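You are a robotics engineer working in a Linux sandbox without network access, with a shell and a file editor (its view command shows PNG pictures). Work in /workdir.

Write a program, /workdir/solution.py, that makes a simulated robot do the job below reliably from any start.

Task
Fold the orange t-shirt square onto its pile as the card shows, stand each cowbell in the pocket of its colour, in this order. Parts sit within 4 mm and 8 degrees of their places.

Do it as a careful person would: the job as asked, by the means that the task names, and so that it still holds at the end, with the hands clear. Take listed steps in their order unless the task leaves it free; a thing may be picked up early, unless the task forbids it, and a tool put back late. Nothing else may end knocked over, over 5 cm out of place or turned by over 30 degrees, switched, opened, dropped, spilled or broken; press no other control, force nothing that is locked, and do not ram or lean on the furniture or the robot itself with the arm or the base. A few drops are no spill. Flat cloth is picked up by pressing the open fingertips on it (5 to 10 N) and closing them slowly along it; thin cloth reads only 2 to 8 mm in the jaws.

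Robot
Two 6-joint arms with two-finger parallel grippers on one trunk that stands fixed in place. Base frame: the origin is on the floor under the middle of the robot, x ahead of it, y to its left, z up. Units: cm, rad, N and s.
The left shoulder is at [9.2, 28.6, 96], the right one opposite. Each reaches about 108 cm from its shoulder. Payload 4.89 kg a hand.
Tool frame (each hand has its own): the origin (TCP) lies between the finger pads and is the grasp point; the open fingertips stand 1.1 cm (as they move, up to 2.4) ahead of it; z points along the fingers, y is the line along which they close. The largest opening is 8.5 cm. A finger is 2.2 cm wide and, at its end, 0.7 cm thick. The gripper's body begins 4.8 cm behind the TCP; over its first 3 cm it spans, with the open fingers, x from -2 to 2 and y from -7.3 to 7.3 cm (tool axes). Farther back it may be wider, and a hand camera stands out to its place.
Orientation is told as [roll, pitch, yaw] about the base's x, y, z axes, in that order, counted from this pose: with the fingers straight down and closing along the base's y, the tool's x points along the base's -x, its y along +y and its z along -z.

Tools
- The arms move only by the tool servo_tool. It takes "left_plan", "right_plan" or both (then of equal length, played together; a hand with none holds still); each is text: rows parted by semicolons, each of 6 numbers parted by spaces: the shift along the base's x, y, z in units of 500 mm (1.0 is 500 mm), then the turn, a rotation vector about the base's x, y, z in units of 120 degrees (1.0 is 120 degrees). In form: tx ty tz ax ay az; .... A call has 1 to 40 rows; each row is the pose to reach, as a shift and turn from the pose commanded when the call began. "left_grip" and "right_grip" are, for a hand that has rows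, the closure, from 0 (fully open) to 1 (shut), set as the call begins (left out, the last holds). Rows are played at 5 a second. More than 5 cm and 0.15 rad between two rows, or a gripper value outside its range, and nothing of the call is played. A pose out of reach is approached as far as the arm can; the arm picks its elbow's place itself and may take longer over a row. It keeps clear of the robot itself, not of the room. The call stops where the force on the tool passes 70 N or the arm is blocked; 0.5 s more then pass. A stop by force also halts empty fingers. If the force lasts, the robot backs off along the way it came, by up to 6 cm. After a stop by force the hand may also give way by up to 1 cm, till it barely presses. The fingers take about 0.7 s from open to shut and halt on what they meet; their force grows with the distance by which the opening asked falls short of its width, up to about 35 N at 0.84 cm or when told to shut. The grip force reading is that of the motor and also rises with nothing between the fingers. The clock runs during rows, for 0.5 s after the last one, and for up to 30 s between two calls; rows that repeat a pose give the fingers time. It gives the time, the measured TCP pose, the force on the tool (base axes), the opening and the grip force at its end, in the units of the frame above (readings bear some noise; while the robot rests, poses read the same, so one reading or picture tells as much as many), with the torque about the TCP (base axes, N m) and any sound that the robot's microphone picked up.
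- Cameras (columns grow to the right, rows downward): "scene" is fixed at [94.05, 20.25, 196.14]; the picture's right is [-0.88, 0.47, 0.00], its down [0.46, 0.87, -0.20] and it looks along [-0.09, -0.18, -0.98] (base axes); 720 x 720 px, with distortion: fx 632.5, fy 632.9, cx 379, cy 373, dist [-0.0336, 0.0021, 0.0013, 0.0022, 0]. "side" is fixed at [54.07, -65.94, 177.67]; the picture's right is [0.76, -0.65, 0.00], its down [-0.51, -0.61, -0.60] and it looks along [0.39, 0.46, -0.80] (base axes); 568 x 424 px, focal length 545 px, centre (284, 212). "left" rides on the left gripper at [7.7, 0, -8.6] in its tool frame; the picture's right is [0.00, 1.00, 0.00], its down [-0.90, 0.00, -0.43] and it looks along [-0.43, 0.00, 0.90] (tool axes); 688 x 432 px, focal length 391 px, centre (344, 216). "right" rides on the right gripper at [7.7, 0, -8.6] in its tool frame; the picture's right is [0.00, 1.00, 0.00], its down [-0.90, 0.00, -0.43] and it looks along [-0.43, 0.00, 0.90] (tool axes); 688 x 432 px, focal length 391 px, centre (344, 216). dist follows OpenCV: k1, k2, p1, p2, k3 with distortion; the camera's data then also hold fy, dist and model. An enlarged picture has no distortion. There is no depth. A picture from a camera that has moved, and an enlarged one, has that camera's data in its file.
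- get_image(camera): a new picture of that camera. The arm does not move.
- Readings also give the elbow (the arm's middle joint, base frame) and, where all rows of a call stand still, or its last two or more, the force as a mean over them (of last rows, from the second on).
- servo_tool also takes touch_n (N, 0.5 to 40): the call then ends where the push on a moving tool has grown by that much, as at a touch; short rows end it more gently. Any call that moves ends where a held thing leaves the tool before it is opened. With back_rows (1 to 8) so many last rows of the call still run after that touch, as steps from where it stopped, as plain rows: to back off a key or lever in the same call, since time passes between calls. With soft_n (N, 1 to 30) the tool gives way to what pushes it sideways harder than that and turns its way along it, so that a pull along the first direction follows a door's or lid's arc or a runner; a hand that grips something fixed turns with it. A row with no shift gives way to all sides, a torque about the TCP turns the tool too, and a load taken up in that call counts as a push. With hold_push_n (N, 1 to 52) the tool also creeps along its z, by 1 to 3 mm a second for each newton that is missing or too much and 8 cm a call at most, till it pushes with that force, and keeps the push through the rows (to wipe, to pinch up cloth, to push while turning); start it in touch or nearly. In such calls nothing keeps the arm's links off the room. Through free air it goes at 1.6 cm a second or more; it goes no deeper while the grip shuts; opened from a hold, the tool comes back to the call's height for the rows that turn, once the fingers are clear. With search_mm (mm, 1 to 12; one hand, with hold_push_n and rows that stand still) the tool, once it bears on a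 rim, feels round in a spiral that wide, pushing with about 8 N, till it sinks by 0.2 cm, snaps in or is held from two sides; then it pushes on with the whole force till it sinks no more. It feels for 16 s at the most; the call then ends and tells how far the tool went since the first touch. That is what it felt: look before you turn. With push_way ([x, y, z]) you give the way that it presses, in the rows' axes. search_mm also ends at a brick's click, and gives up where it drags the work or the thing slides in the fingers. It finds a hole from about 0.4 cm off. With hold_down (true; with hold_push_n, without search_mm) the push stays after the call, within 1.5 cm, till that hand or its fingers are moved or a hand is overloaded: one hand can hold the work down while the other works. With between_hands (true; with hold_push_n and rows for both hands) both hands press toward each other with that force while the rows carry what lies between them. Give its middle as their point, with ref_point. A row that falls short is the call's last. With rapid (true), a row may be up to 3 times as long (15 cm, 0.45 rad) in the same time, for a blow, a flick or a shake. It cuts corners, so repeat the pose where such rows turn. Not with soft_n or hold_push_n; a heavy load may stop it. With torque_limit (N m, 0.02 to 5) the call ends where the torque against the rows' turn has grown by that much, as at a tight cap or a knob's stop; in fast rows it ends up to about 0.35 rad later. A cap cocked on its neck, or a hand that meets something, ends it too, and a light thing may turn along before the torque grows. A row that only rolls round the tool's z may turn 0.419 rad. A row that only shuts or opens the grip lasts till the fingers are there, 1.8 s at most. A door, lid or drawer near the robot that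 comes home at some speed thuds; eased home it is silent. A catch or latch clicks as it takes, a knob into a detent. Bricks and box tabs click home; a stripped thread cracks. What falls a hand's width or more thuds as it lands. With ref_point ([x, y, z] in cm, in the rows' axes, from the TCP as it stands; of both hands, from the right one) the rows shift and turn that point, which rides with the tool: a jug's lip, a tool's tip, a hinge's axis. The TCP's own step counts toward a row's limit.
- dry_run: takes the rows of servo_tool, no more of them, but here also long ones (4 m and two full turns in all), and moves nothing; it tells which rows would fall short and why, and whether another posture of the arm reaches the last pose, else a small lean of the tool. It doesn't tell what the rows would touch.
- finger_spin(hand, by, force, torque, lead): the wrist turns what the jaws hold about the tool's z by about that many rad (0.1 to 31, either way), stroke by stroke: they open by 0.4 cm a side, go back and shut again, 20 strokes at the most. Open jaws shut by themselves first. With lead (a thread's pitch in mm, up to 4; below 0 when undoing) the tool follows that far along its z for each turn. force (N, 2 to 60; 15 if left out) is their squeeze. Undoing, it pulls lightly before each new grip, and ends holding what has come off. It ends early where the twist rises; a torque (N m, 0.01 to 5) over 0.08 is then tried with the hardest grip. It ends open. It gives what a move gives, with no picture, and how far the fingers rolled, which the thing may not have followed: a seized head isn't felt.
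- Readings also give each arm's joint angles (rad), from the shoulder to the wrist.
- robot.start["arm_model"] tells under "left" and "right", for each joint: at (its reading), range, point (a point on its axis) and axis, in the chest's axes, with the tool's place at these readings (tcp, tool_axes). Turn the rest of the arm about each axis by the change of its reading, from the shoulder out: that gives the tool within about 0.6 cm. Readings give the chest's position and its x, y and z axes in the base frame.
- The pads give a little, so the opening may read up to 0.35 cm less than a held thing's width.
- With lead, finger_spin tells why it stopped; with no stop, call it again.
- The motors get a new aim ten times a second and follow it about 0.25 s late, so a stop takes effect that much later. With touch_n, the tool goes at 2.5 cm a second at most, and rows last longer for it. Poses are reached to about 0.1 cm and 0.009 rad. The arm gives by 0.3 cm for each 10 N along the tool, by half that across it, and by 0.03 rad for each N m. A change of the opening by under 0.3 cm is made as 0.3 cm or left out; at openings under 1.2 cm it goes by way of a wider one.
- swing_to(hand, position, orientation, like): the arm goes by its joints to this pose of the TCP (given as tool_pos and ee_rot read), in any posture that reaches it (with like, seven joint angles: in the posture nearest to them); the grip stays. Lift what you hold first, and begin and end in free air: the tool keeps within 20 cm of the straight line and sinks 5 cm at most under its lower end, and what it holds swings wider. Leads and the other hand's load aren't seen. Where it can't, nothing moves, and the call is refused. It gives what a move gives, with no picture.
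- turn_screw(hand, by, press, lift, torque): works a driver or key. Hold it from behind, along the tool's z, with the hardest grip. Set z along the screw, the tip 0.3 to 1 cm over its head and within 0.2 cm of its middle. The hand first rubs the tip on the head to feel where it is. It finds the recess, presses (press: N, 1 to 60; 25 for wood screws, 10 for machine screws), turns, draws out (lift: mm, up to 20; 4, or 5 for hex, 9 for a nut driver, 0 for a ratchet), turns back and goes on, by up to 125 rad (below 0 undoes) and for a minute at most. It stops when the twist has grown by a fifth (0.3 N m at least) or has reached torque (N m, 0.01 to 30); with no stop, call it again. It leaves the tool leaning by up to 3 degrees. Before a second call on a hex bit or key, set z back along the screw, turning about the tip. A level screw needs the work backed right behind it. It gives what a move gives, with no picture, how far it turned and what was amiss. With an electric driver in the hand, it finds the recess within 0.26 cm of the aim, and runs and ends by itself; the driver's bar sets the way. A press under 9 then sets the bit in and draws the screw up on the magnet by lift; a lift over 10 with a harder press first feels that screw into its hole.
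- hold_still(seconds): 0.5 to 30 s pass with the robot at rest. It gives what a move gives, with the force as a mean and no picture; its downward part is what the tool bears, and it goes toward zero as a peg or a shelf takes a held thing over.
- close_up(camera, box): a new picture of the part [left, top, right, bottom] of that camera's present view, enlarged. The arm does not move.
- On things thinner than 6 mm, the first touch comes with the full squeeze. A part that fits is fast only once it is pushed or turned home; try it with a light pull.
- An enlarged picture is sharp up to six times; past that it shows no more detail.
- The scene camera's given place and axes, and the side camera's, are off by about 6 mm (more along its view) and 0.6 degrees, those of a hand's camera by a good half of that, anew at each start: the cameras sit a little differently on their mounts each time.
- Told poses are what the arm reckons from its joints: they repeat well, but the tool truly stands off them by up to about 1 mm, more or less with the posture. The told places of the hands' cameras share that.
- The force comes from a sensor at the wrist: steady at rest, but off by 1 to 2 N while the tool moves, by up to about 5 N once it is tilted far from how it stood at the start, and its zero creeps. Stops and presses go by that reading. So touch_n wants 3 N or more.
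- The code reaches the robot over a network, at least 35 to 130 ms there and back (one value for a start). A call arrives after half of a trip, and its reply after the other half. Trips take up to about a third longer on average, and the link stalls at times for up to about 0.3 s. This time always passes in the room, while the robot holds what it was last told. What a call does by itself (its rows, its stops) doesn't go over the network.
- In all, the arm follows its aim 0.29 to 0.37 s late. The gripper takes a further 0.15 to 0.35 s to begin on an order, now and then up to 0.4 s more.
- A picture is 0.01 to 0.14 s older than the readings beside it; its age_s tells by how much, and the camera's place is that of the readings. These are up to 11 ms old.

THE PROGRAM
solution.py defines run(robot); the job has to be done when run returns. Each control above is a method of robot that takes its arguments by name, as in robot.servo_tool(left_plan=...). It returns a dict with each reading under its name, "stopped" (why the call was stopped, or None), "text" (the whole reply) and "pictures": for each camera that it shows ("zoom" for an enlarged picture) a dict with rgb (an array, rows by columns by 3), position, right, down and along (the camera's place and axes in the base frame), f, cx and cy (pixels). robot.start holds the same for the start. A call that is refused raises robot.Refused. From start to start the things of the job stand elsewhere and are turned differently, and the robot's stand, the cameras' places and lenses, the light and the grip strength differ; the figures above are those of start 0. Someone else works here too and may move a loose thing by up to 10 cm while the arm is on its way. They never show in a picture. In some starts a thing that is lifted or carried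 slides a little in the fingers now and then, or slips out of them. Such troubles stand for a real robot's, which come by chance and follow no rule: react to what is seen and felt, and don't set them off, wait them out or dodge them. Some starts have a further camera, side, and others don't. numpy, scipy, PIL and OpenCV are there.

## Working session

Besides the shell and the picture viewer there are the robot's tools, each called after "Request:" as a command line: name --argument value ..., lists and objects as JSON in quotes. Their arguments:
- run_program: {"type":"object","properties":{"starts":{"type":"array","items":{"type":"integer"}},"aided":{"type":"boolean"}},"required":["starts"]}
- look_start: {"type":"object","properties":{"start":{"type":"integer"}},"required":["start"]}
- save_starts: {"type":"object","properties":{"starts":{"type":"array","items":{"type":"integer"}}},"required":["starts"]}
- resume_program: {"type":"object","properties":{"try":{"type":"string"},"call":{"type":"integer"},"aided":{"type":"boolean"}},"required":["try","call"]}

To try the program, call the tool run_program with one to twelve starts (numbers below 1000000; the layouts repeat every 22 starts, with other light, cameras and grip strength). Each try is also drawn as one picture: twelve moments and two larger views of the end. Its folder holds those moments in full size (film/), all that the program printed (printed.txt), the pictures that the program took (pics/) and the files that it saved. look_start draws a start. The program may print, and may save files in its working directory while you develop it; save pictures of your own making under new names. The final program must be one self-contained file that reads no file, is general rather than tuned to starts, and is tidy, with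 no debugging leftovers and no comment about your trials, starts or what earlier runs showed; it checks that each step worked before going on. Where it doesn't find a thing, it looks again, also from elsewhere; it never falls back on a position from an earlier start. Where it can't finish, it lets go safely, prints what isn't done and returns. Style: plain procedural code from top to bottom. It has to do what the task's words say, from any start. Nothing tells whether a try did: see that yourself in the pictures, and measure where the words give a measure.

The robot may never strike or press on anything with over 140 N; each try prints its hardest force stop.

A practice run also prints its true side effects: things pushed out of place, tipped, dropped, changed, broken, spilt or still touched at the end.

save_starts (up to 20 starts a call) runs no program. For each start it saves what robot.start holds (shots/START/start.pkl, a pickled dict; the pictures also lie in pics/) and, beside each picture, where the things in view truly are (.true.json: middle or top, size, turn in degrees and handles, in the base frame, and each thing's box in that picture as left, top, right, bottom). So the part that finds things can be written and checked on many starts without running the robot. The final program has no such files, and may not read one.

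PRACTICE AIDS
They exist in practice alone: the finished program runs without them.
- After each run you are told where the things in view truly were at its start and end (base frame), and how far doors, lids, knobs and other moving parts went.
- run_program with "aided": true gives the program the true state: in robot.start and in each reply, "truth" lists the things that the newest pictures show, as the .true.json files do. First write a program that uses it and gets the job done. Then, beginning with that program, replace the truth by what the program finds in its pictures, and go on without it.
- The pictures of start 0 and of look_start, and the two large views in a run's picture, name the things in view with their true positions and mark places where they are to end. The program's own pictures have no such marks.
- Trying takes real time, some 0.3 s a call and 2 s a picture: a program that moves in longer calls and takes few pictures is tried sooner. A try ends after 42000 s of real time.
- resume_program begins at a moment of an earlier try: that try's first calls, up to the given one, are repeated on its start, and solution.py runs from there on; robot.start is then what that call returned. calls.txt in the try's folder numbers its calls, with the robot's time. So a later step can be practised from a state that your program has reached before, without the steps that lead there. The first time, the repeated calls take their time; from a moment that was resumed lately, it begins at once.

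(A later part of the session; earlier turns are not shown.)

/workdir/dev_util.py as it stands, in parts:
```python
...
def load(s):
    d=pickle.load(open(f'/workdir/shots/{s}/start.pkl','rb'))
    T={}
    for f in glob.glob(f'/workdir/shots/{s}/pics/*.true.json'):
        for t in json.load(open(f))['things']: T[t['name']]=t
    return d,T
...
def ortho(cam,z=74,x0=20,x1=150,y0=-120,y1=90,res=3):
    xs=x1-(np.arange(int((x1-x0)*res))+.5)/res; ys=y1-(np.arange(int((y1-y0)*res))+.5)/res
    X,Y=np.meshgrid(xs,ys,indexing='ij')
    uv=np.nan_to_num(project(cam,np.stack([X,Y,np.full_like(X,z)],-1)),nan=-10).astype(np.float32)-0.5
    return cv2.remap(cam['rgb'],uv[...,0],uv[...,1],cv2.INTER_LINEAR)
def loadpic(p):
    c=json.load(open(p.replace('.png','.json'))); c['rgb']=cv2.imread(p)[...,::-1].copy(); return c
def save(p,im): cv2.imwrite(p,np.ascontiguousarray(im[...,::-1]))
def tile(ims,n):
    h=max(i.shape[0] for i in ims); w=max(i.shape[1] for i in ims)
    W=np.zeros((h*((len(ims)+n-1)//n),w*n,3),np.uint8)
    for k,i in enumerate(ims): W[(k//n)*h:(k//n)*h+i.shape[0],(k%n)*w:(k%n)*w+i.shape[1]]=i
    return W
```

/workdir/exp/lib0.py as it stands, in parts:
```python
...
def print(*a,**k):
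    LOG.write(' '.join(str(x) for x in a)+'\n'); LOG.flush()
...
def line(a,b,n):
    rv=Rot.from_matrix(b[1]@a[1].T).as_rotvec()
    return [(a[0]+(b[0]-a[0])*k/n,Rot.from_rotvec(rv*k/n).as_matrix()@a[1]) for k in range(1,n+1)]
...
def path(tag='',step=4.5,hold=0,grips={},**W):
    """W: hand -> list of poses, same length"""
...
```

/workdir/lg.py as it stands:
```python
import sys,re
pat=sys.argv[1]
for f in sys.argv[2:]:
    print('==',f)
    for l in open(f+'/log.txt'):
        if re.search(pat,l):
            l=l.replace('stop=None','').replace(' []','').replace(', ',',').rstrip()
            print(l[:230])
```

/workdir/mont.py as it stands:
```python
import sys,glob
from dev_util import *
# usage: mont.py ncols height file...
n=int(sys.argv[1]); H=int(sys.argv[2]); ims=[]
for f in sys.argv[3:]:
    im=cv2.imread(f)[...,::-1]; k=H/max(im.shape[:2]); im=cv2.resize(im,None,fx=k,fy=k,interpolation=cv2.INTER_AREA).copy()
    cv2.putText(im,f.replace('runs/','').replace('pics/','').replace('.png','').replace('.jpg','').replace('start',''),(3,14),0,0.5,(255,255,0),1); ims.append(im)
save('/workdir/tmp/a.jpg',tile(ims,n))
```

View /workdir/tmp/a.jpg

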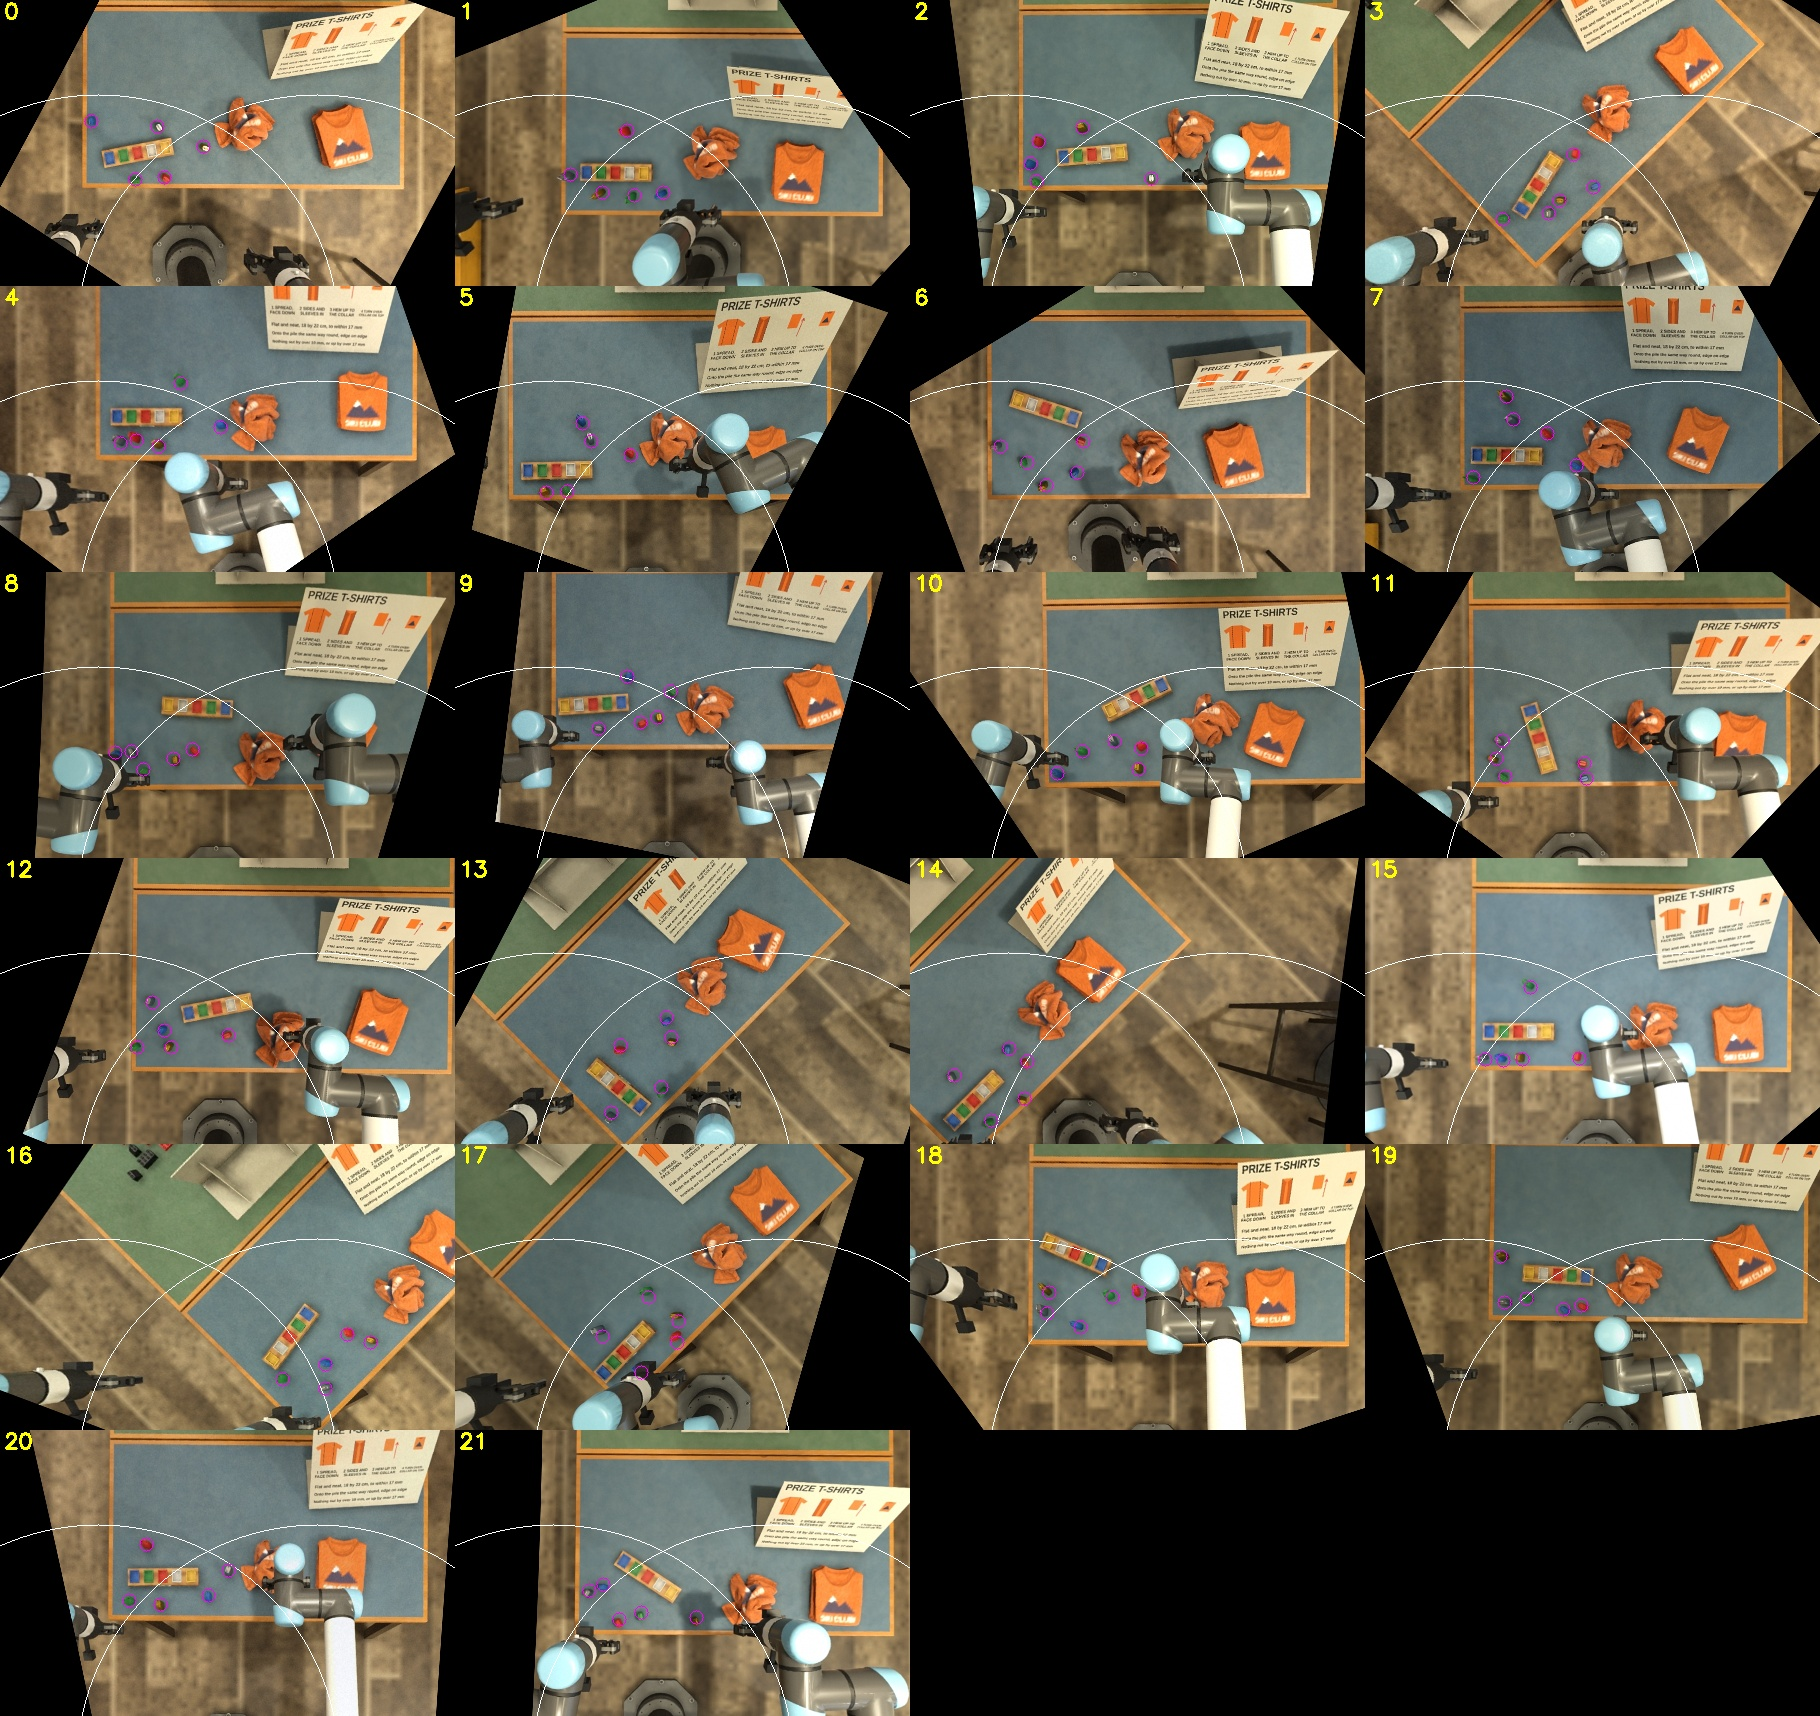

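```bash
cd /workdir; python3 lg.py '.' runs/006_start5 | tail -42; cat runs/006_start5/calls.txt | cut -c1-110 | tail -22; cat runs/006_start5/printed.txt | tail; python3 - <<'E'
from dev_util import *
d,T=load(5)
for k,v in T.items(): print(v)
E
```

```text
== runs/006_start5
start t=0.0 real=0  l [55.47,57.39,111.53] F[0.0,0.0,0.0] w8.53 g0.1 r [55.89,-4.22,105.07] F[0.0,0.0,0.0] w8.53 g0.1
bell t=4.1 real=8  l [69.69,12.38,77.29] F[0.4,0.6,0.3] w5.51 g0.0 r [55.88,-4.22,105.07] F[-0.1,-0.4,-0.2] w8.53 g0.1
grip t=5.6 real=12  l [69.69,12.38,77.3] F[0.9,0.6,0.1] w2.45 g31.0 r [55.89,-4.22,105.07] F[-0.1,-0.3,-0.3] w8.53 g0.0
bell t=9.5 real=24  l [91.02,42.03,77.3] F[-0.1,0.6,1.0] w2.45 g30.3 r [55.89,-4.23,105.07] F[0.4,-0.5,-0.7] w8.53 g0.0
grip t=10.8 real=27  l [91.02,42.03,77.3] F[-0.1,0.3,0.7] w5.03 g0.1 r [55.89,-4.22,105.06] F[0.5,-0.4,-0.7] w8.53 g0.1
 t=12.3 real=32  l [91.0,42.01,94.91] F[0.4,0.7,-0.3] w5.0 g0.0 r [55.9,-4.21,105.06] F[0.5,-0.6,-0.2] w8.53 g0.0
 t=16.5 real=40  l [71.5,9.59,94.01] F[-0.1,-0.4,0.1] w5.03 g0.1 r [79.82,-15.27,94.04] F[0.5,0.2,-0.9] w8.53 g0.1
over t=17.8 real=44  l [71.46,6.5,85.39] F[0.6,-0.4,0.4] w5.03 g0.0 r [79.82,-12.24,85.44] F[1.0,-0.1,-0.9] w5.03 g0.1
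down t=19.4 real=147  l [71.52,6.53,76.49] F[0.9,-0.3,4.8] w5.03 g0.7 r [79.86,-12.26,76.67] F[0.3,-1.4,7.0] w5.07 g1.9
shut t=25.8 real=907  l [71.47,6.6,76.82] F[0.5,-2.0,6.2] w0.51 g7.3 r [79.79,-12.24,76.92] F[0.0,1.3,8.1] w0.24 g30.7
lay1 t=33.2 real=1518  l [74.99,18.58,77.11] F[-1.5,-1.4,-2.1] w0.51 g7.6 r [75.03,-22.61,77.14] F[0.6,1.2,-0.1] w0.24 g30.7
open t=35.1 real=1632  l [75.0,18.61,77.23] F[-1.4,-1.6,-1.7] w3.54 g0.0 r [75.07,-22.62,77.28] F[0.7,0.7,0.5] w3.54 g0.2
away t=38.6 real=1673  l [45.98,45.02,103.01] F[0.2,-0.3,-0.2] w3.54 g0.0 r [46.0,-49.91,103.03] F[1.4,-0.1,-0.4] w3.54 g0.0
   SHIRT {'centre': [76.1,-3.7,74.8],'own_corners': [[59.4,10.9,74.2],[60.7,-19.8,75.2],[79.1,-23.5,76.1],[76.9,19.5,74.4]],'neck': [87.8,-1.7,74.2],'lies_open': 0.63,'top_z': 77.7}
over t=42.9 real=1690  l [59.34,10.16,85.11] F[-2.8,-0.8,-2.3] w3.54 g0.1 r [82.56,13.3,85.4] F[0.5,-0.2,-0.7] w3.54 g0.1
down t=44.6 real=1729  l [59.42,10.08,76.63] F[-3.5,-1.8,11.4] w3.6 g1.8 r [82.59,13.33,76.69] F[0.3,-0.3,5.1] w3.57 g0.4
shut t=48.2 real=1928  l [59.38,9.98,76.74] F[-2.3,-5.3,12.4] w0.24 g30.3 r [82.6,13.31,76.74] F[-0.6,-0.8,6.3] w0.2 g30.9
lift2 t=52.6 real=2074  l [71.95,16.96,120.4] F[-0.1,0.4,-0.3] w0.2 g31.0 r [71.93,-17.03,120.35] F[0.3,-0.1,-1.0] w0.2 g29.6
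   SHIRT {'centre': [72.0,-2.9,101.0],'own_corners': [[72.1,18.1,118.1],[74.4,19.0,87.7],[68.4,-12.7,79.0],[73.3,-16.1,110.9]],'neck': [70.2,-20.8,103.0],'lies_open': 0.19,'top_z': 119.1}
stretch t=55.2 real=2129 stop=stopped in row 2 (left hand): the force  l [71.98,20.59,120.37] F[0.1,-2.9,0.6] w0.2 g30.8 r [72.03,-20.6,120.3] F[0.7,1.9,-0.4] w0.2 g30.0
half 20.085379511955352
   SHIRT {'centre': [72.0,-2.7,102.9],'own_corners': [[72.1,21.7,118.1],[74.3,18.8,88.4],[69.9,-10.5,80.2],[73.5,-14.7,112.0]],'neck': [71.1,-21.8,102.8],'lies_open': 0.14,'top_z': 119.1}
lay2 t=60.8 real=2284  l [49.54,20.05,77.0] F[-4.0,-2.7,-3.5] w0.2 g30.7 r [50.01,-20.11,77.1] F[-1.6,3.7,0.0] w0.2 g30.1
   SHIRT {'centre': [66.5,-2.6,74.6],'own_corners': [[51.2,21.3,75.5],[81.2,19.4,74.2],[85.2,-10.4,74.1],[58.0,-14.7,75.0]],'neck': [66.2,-22.4,74.2],'lies_open': 0.88,'top_z': 76.7}
fold1 t=64.2 real=2398  l [61.65,20.07,77.22] F[4.4,0.6,2.5] w0.2 g31.0 r [61.11,-20.15,77.24] F[2.4,0.4,-0.7] w0.2 g29.6
open t=66.2 real=2456  l [61.64,20.08,77.34] F[4.5,1.5,4.2] w2.99 g0.1 r [61.17,-20.17,77.43] F[2.1,-0.2,-0.2] w2.99 g0.1
away t=69.6 real=2487  l [45.97,45.02,103.03] F[0.1,-0.3,0.3] w2.99 g0.1 r [45.91,-50.05,103.08] F[0.9,0.5,0.0] w2.99 g0.0
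   SHIRT {'centre': [67.9,-2.3,74.6],'own_corners': [[60.9,20.8,74.9],[81.3,19.6,74.2],[85.1,-10.4,74.1],[59.1,-14.1,74.5]],'neck': [66.4,-22.4,74.2],'lies_open': 0.75,'top_z': 77.3}
over t=74.4 real=2500  l [80.83,18.28,85.54] F[0.0,-0.3,0.3] w3.54 g0.0 r [84.58,-9.18,85.6] F[0.3,0.0,0.3] w3.47 g0.1
down t=76.1 real=2524  l [80.88,18.3,76.53] F[0.5,-0.4,3.1] w3.54 g0.0 r [84.55,-9.2,76.59] F[1.5,0.2,2.5] w3.54 g0.6
shut t=82.5 real=2733  l [80.85,18.29,76.63] F[-1.0,-0.1,5.4] w0.24 g30.6 r [84.64,-9.19,76.72] F[1.0,-0.2,4.4] w0.71 g4.4
fold2 t=86.3 real=2835  l [69.95,18.33,77.1] F[-4.4,-1.6,-3.6] w0.24 g29.8 r [66.15,-9.25,77.19] F[-1.7,2.1,0.1] w0.48 g30.5
open t=88.3 real=2880  l [69.91,18.36,77.32] F[-3.4,-1.6,-2.2] w2.99 g0.1 r [66.11,-9.24,77.36] F[-0.2,1.8,0.9] w2.96 g0.0
away t=92.1 real=2908  l [45.97,44.96,102.99] F[-0.3,0.2,1.0] w3.03 g0.2 r [45.99,-49.97,103.06] F[0.3,0.6,-0.5] w2.96 g0.1
   SHIRT {'centre': [65.7,-2.0,74.8],'own_corners': [[62.0,21.2,74.9],[71.3,19.3,75.0],[68.9,-10.4,75.0],[59.1,-13.7,74.5]],'neck': [66.3,-22.3,74.2],'lies_open': 0.53,'top_z': 78.3}
 t=95.5 real=2916  l [50.04,4.92,107.95] F[-0.1,-0.2,-0.1] w3.03 g0.0 r [45.98,-50.05,103.06] F[0.9,0.5,-0.7] w2.96 g0.0
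33 64.2 s servo_tool
34 64.2 s get_image
35 64.3 s get_image
36 66.2 s servo_tool
37 69.6 s servo_tool
38 69.7 s close_up
39 74.4 s servo_tool
40 76.1 s servo_tool
41 76.1 s get_image
42 76.2 s get_image
43 82.5 s servo_tool
44 82.6 s get_image
45 82.6 s get_image
46 86.3 s servo_tool
47 86.4 s get_image
48 86.4 s get_image
49 88.3 s servo_tool
50 92.1 s servo_tool
51 92.2 s close_up
52 95.5 s servo_tool
53 95.6 s get_image
54 95.6 s get_image
{'name': 'orange t-shirt', 'centre': [74.5, -2.8, 77.5], 'corners': [[65.7, -4.6, 74.2], [79.2, -13.4, 75.1], [85.1, 1.4, 74.1], [71.4, 8.2, 74.2]], 'top_z': 85.8, 'own_corners': [[69.9, -3.0, 74.3], [73.9, -4.0, 74.1], [78.4, -10.4, 74.1], [73.4, 7.6, 74.1]], 'lies_open': 0.21, 'neck': [79.9, -1.9, 74.7]}
{'name': 'prize board', 'centre': [63.3, 40.1, 75.2], 'size': [6.6, 27.0, 2.4], 'yaw': 1.0, 'tilt': 0, 'foot_top_z': [74.0, 76.4], 'box': [77, 143, 313, 204]}
{'name': 'gold cowbell', 'centre': [55.4, 44.8, 76.9], 'size': [3.7, 2.5, 5.9], 'yaw': 109.0, 'tilt': 0, 'foot_top_z': [74.0, 79.9], 'box': [208, 92, 248, 124]}
{'name': 'silver cowbell', 'centre': [75.2, 27.4, 76.9], 'size': [3.7, 2.5, 5.9], 'yaw': 22.0, 'tilt': 0, 'foot_top_z': [74.0, 79.9], 'box': [93, 244, 135, 286]}
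{'name': 'red cowbell', 'centre': [69.7, 12.4, 76.9], 'size': [3.7, 2.5, 5.9], 'yaw': -128.0, 'tilt': 0, 'foot_top_z': [74.0, 79.9], 'box': [0, 213, 12, 235]}
{'name': 'green cowbell', 'centre': [56.0, 36.6, 76.9], 'size': [3.7, 2.5, 5.9], 'yaw': 35.0, 'tilt': 0, 'foot_top_z': [74.0, 79.9], 'box': [130, 95, 177, 132]}
{'name': 'blue cowbell', 'centre': [82.1, 30.9, 76.9], 'size': [3.7, 2.5, 5.9], 'yaw': -131.0, 'tilt': 0, 'foot_top_z': [74.0, 79.9], 'box': [134, 287, 163, 313]}
```

```bash
cd /workdir; python3 mont.py 3 600 runs/006_start5/pics/0{43_left,44_right,56_left,57_right,59_left,60_right,67_left,68_side,64_zoom}.png
```

```text
(no output)
```

View /workdir/tmp/a.jpg

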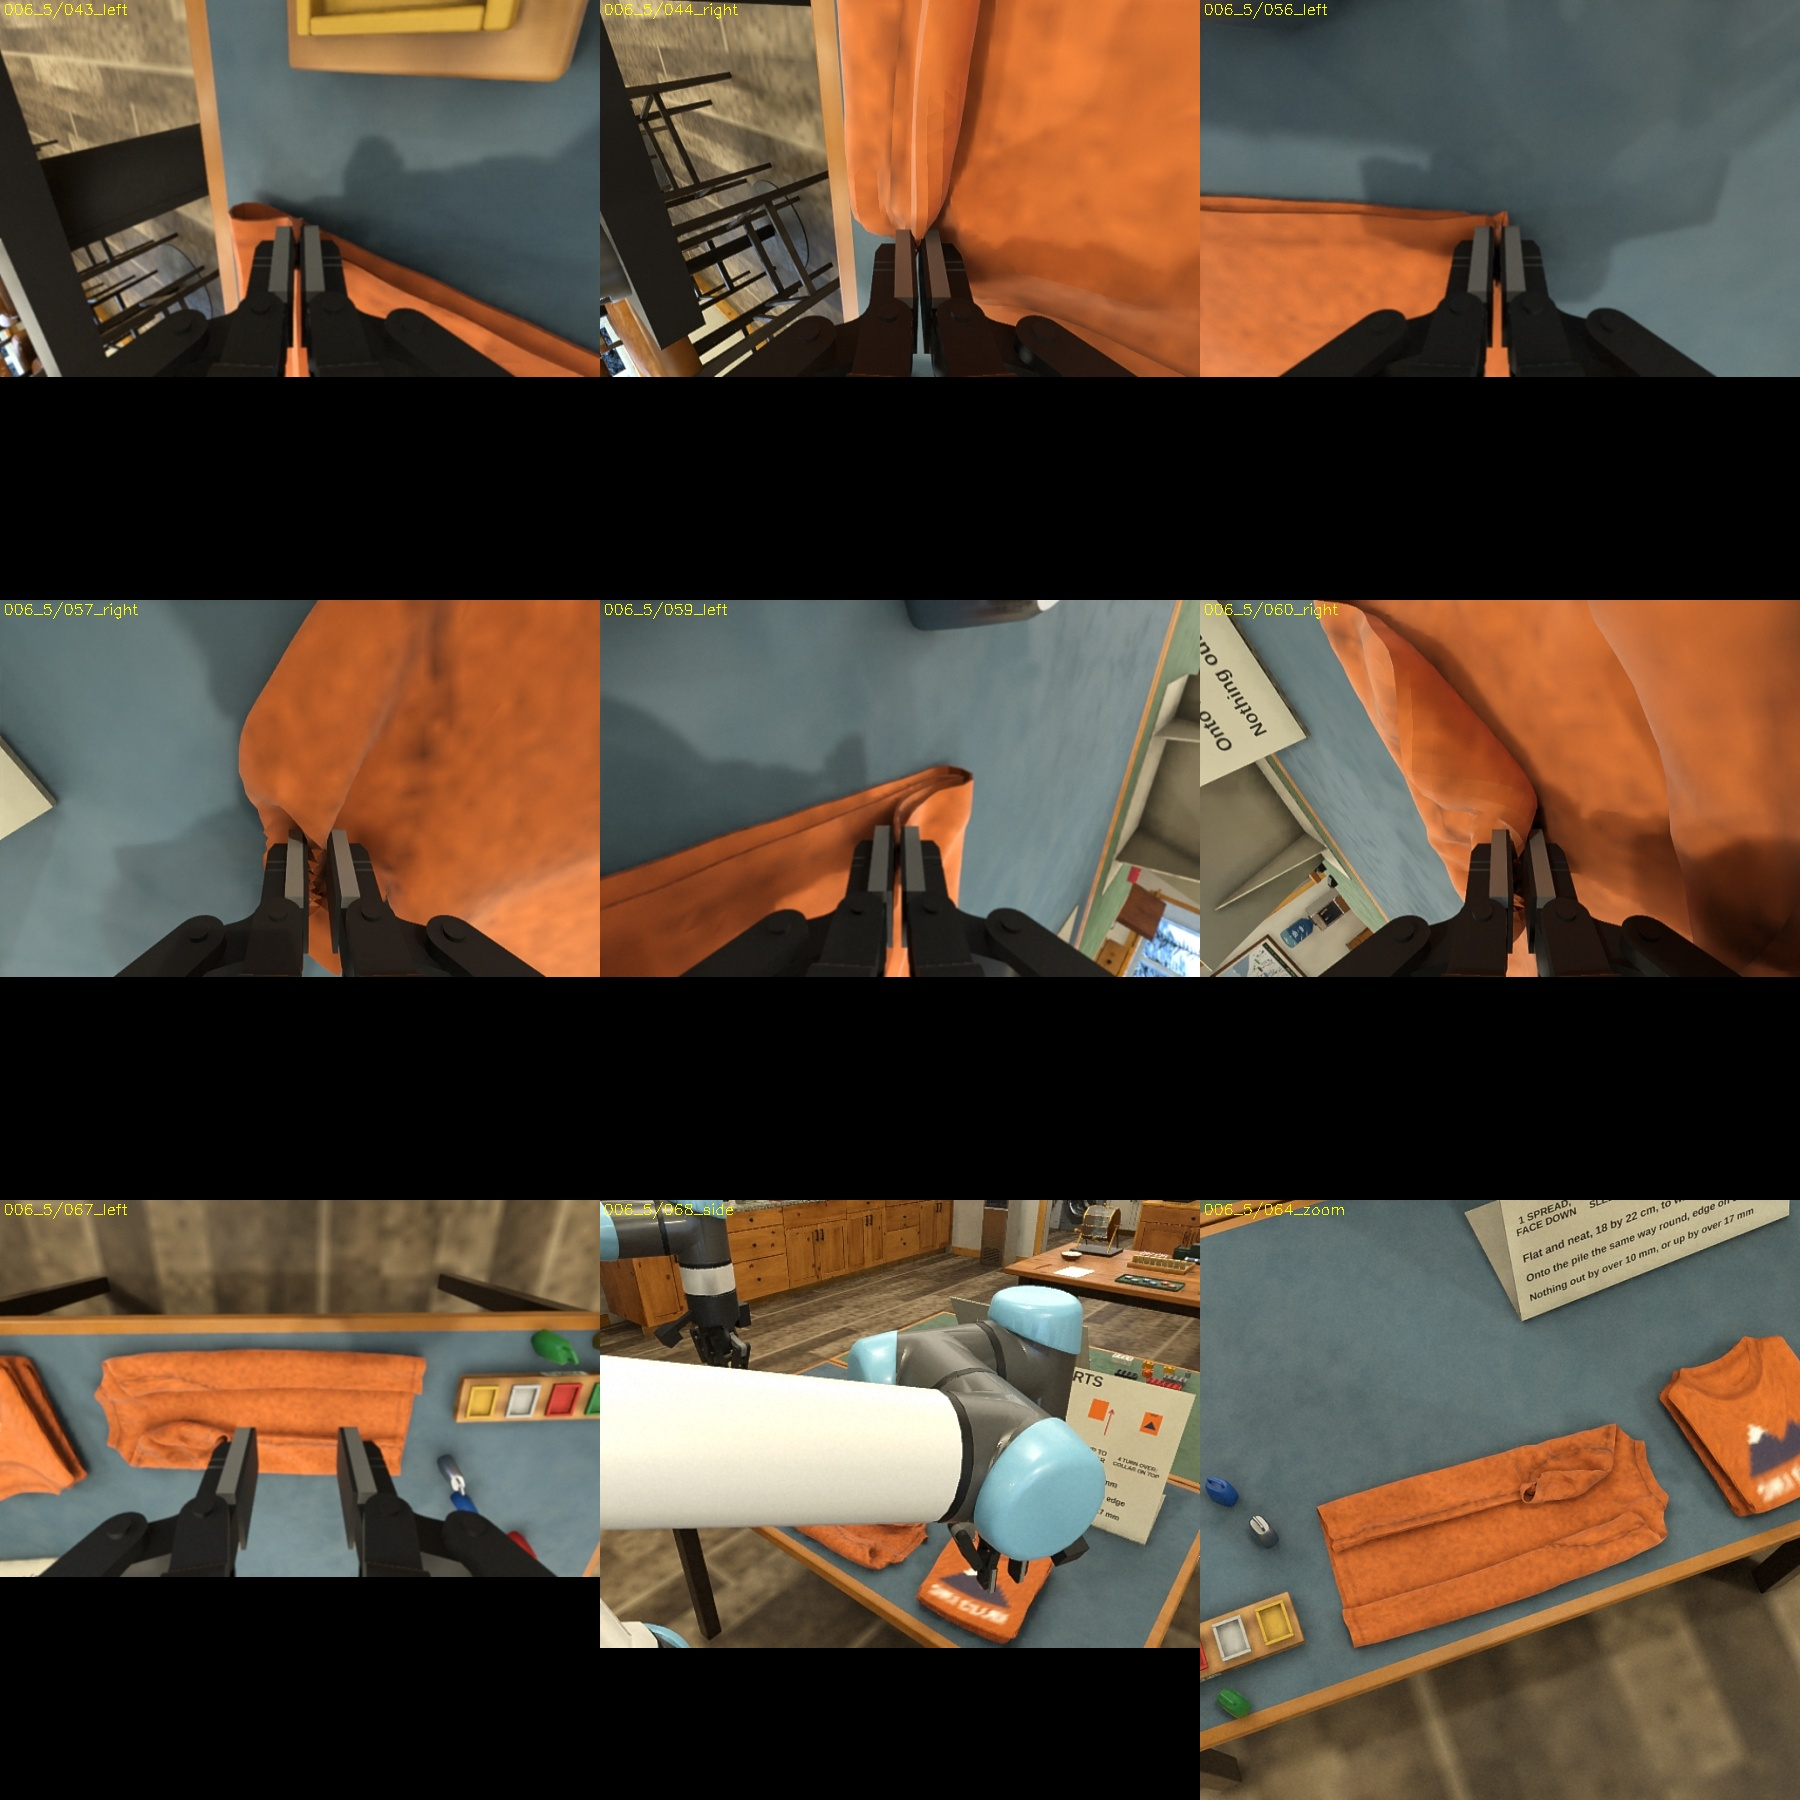

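```bash
cd /workdir; cat > tmp/p.py <<'E'
import sys; sys.path.insert(0,'/workdir')
from dev_util import *
ims=[]
for s in range(22):
    d,T=load(s)
    ims.append(cv2.resize(d['pictures']['right']['rgb'],None,fx=.55,fy=.55,interpolation=cv2.INTER_AREA))
save('tmp/a.jpg',tile(ims,5))
E
python3 tmp/p.py; ls runs/004_start7/pics | grep png | tr '\n' ' '
```

```text
000_left.png 000_right.png 000_scene.png 000_side.png 002_left.png 003_right.png 004_zoom.png 011_scene.png 012_side.png 019_right.png 024_scene.png 025_side.png 
```

View /workdir/tmp/a.jpg

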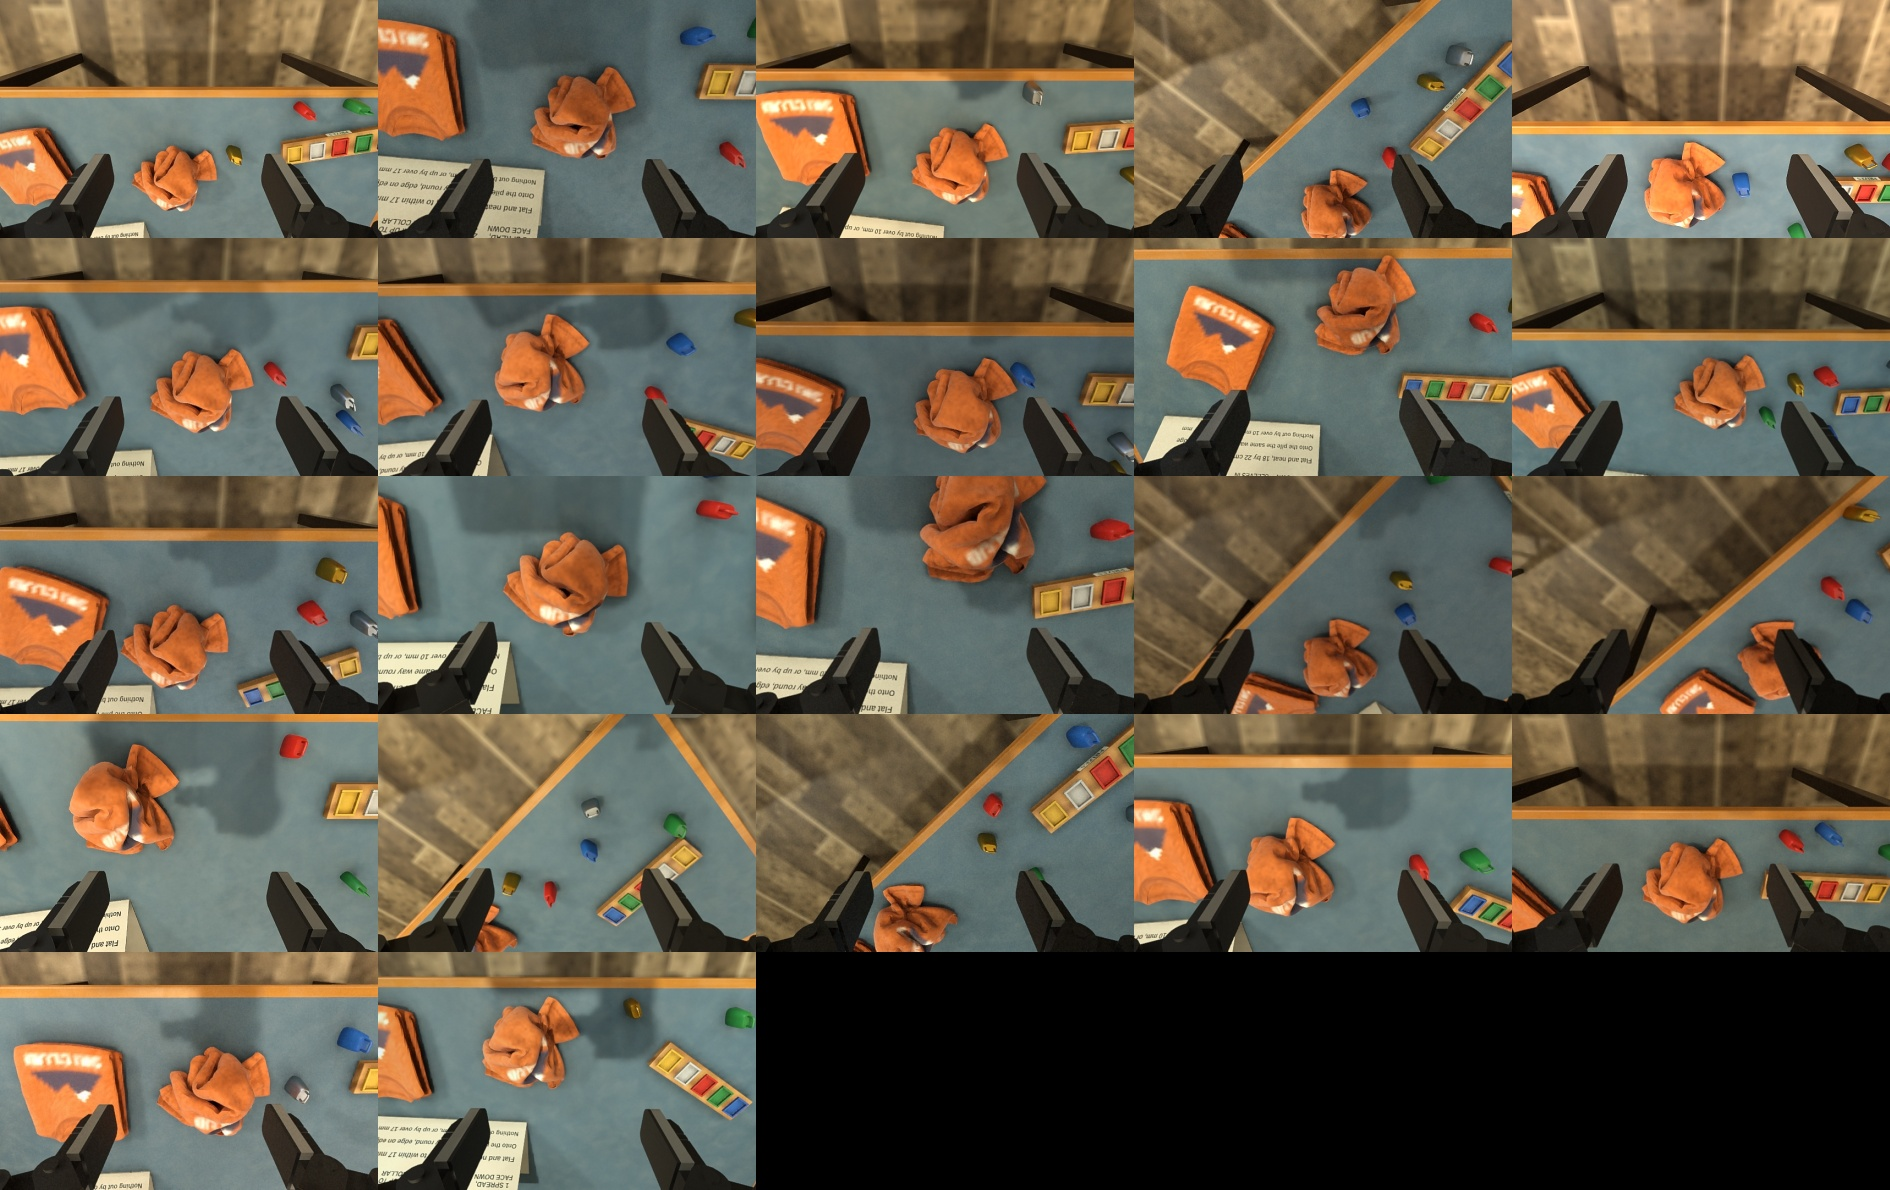

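```bash
cd /workdir; cat > tmp/p.py <<'E'
import sys; sys.path.insert(0,'/workdir')
from dev_util import *
c=loadpic('runs/004_start7/pics/002_left.png'); print(c['position'])
d,T=load(7); b=T['prize board']; print(b); x,y=b['centre'][:2]
o=ortho(c,76.4,x-8,x+8,y-16,y+16,40).copy()
for k in range(-16,17): cv2.line(o,(640+40*k,0),(640+40*k,10 if k%5 else 25),(255,255,255),1)
for k in range(-8,9): cv2.line(o,(0,320+40*k),(10 if k%5 else 25,320+40*k),(255,255,255),1)
save('tmp/a.jpg',tile([o,cv2.resize(c['rgb'],None,fx=1.6,fy=1.6)],1))
E
python3 tmp/p.py; cat start0/pics/000_scene.true.json 2>/dev/null | head -c 1500; ls start0/pics shots/0/pics
```

```text
[62.49, 25.4, 100.71]
{'name': 'prize board', 'centre': [70.2, 25.1, 75.2], 'size': [6.6, 27.0, 2.4], 'yaw': -1.0, 'tilt': 0, 'foot_top_z': [74.0, 76.4], 'box': [161, 233, 416, 295]}
shots/0/pics:
000_left.json
000_left.png
000_left.true.json
000_right.json
000_right.png
000_right.true.json
000_scene.json
000_scene.png
000_scene.true.json
000_side.json
000_side.png
000_side.true.json

start0/pics:
000_left.json
000_left.png
000_right.json
000_right.png
000_scene.json
000_scene.png
000_side.json
000_side.png
```

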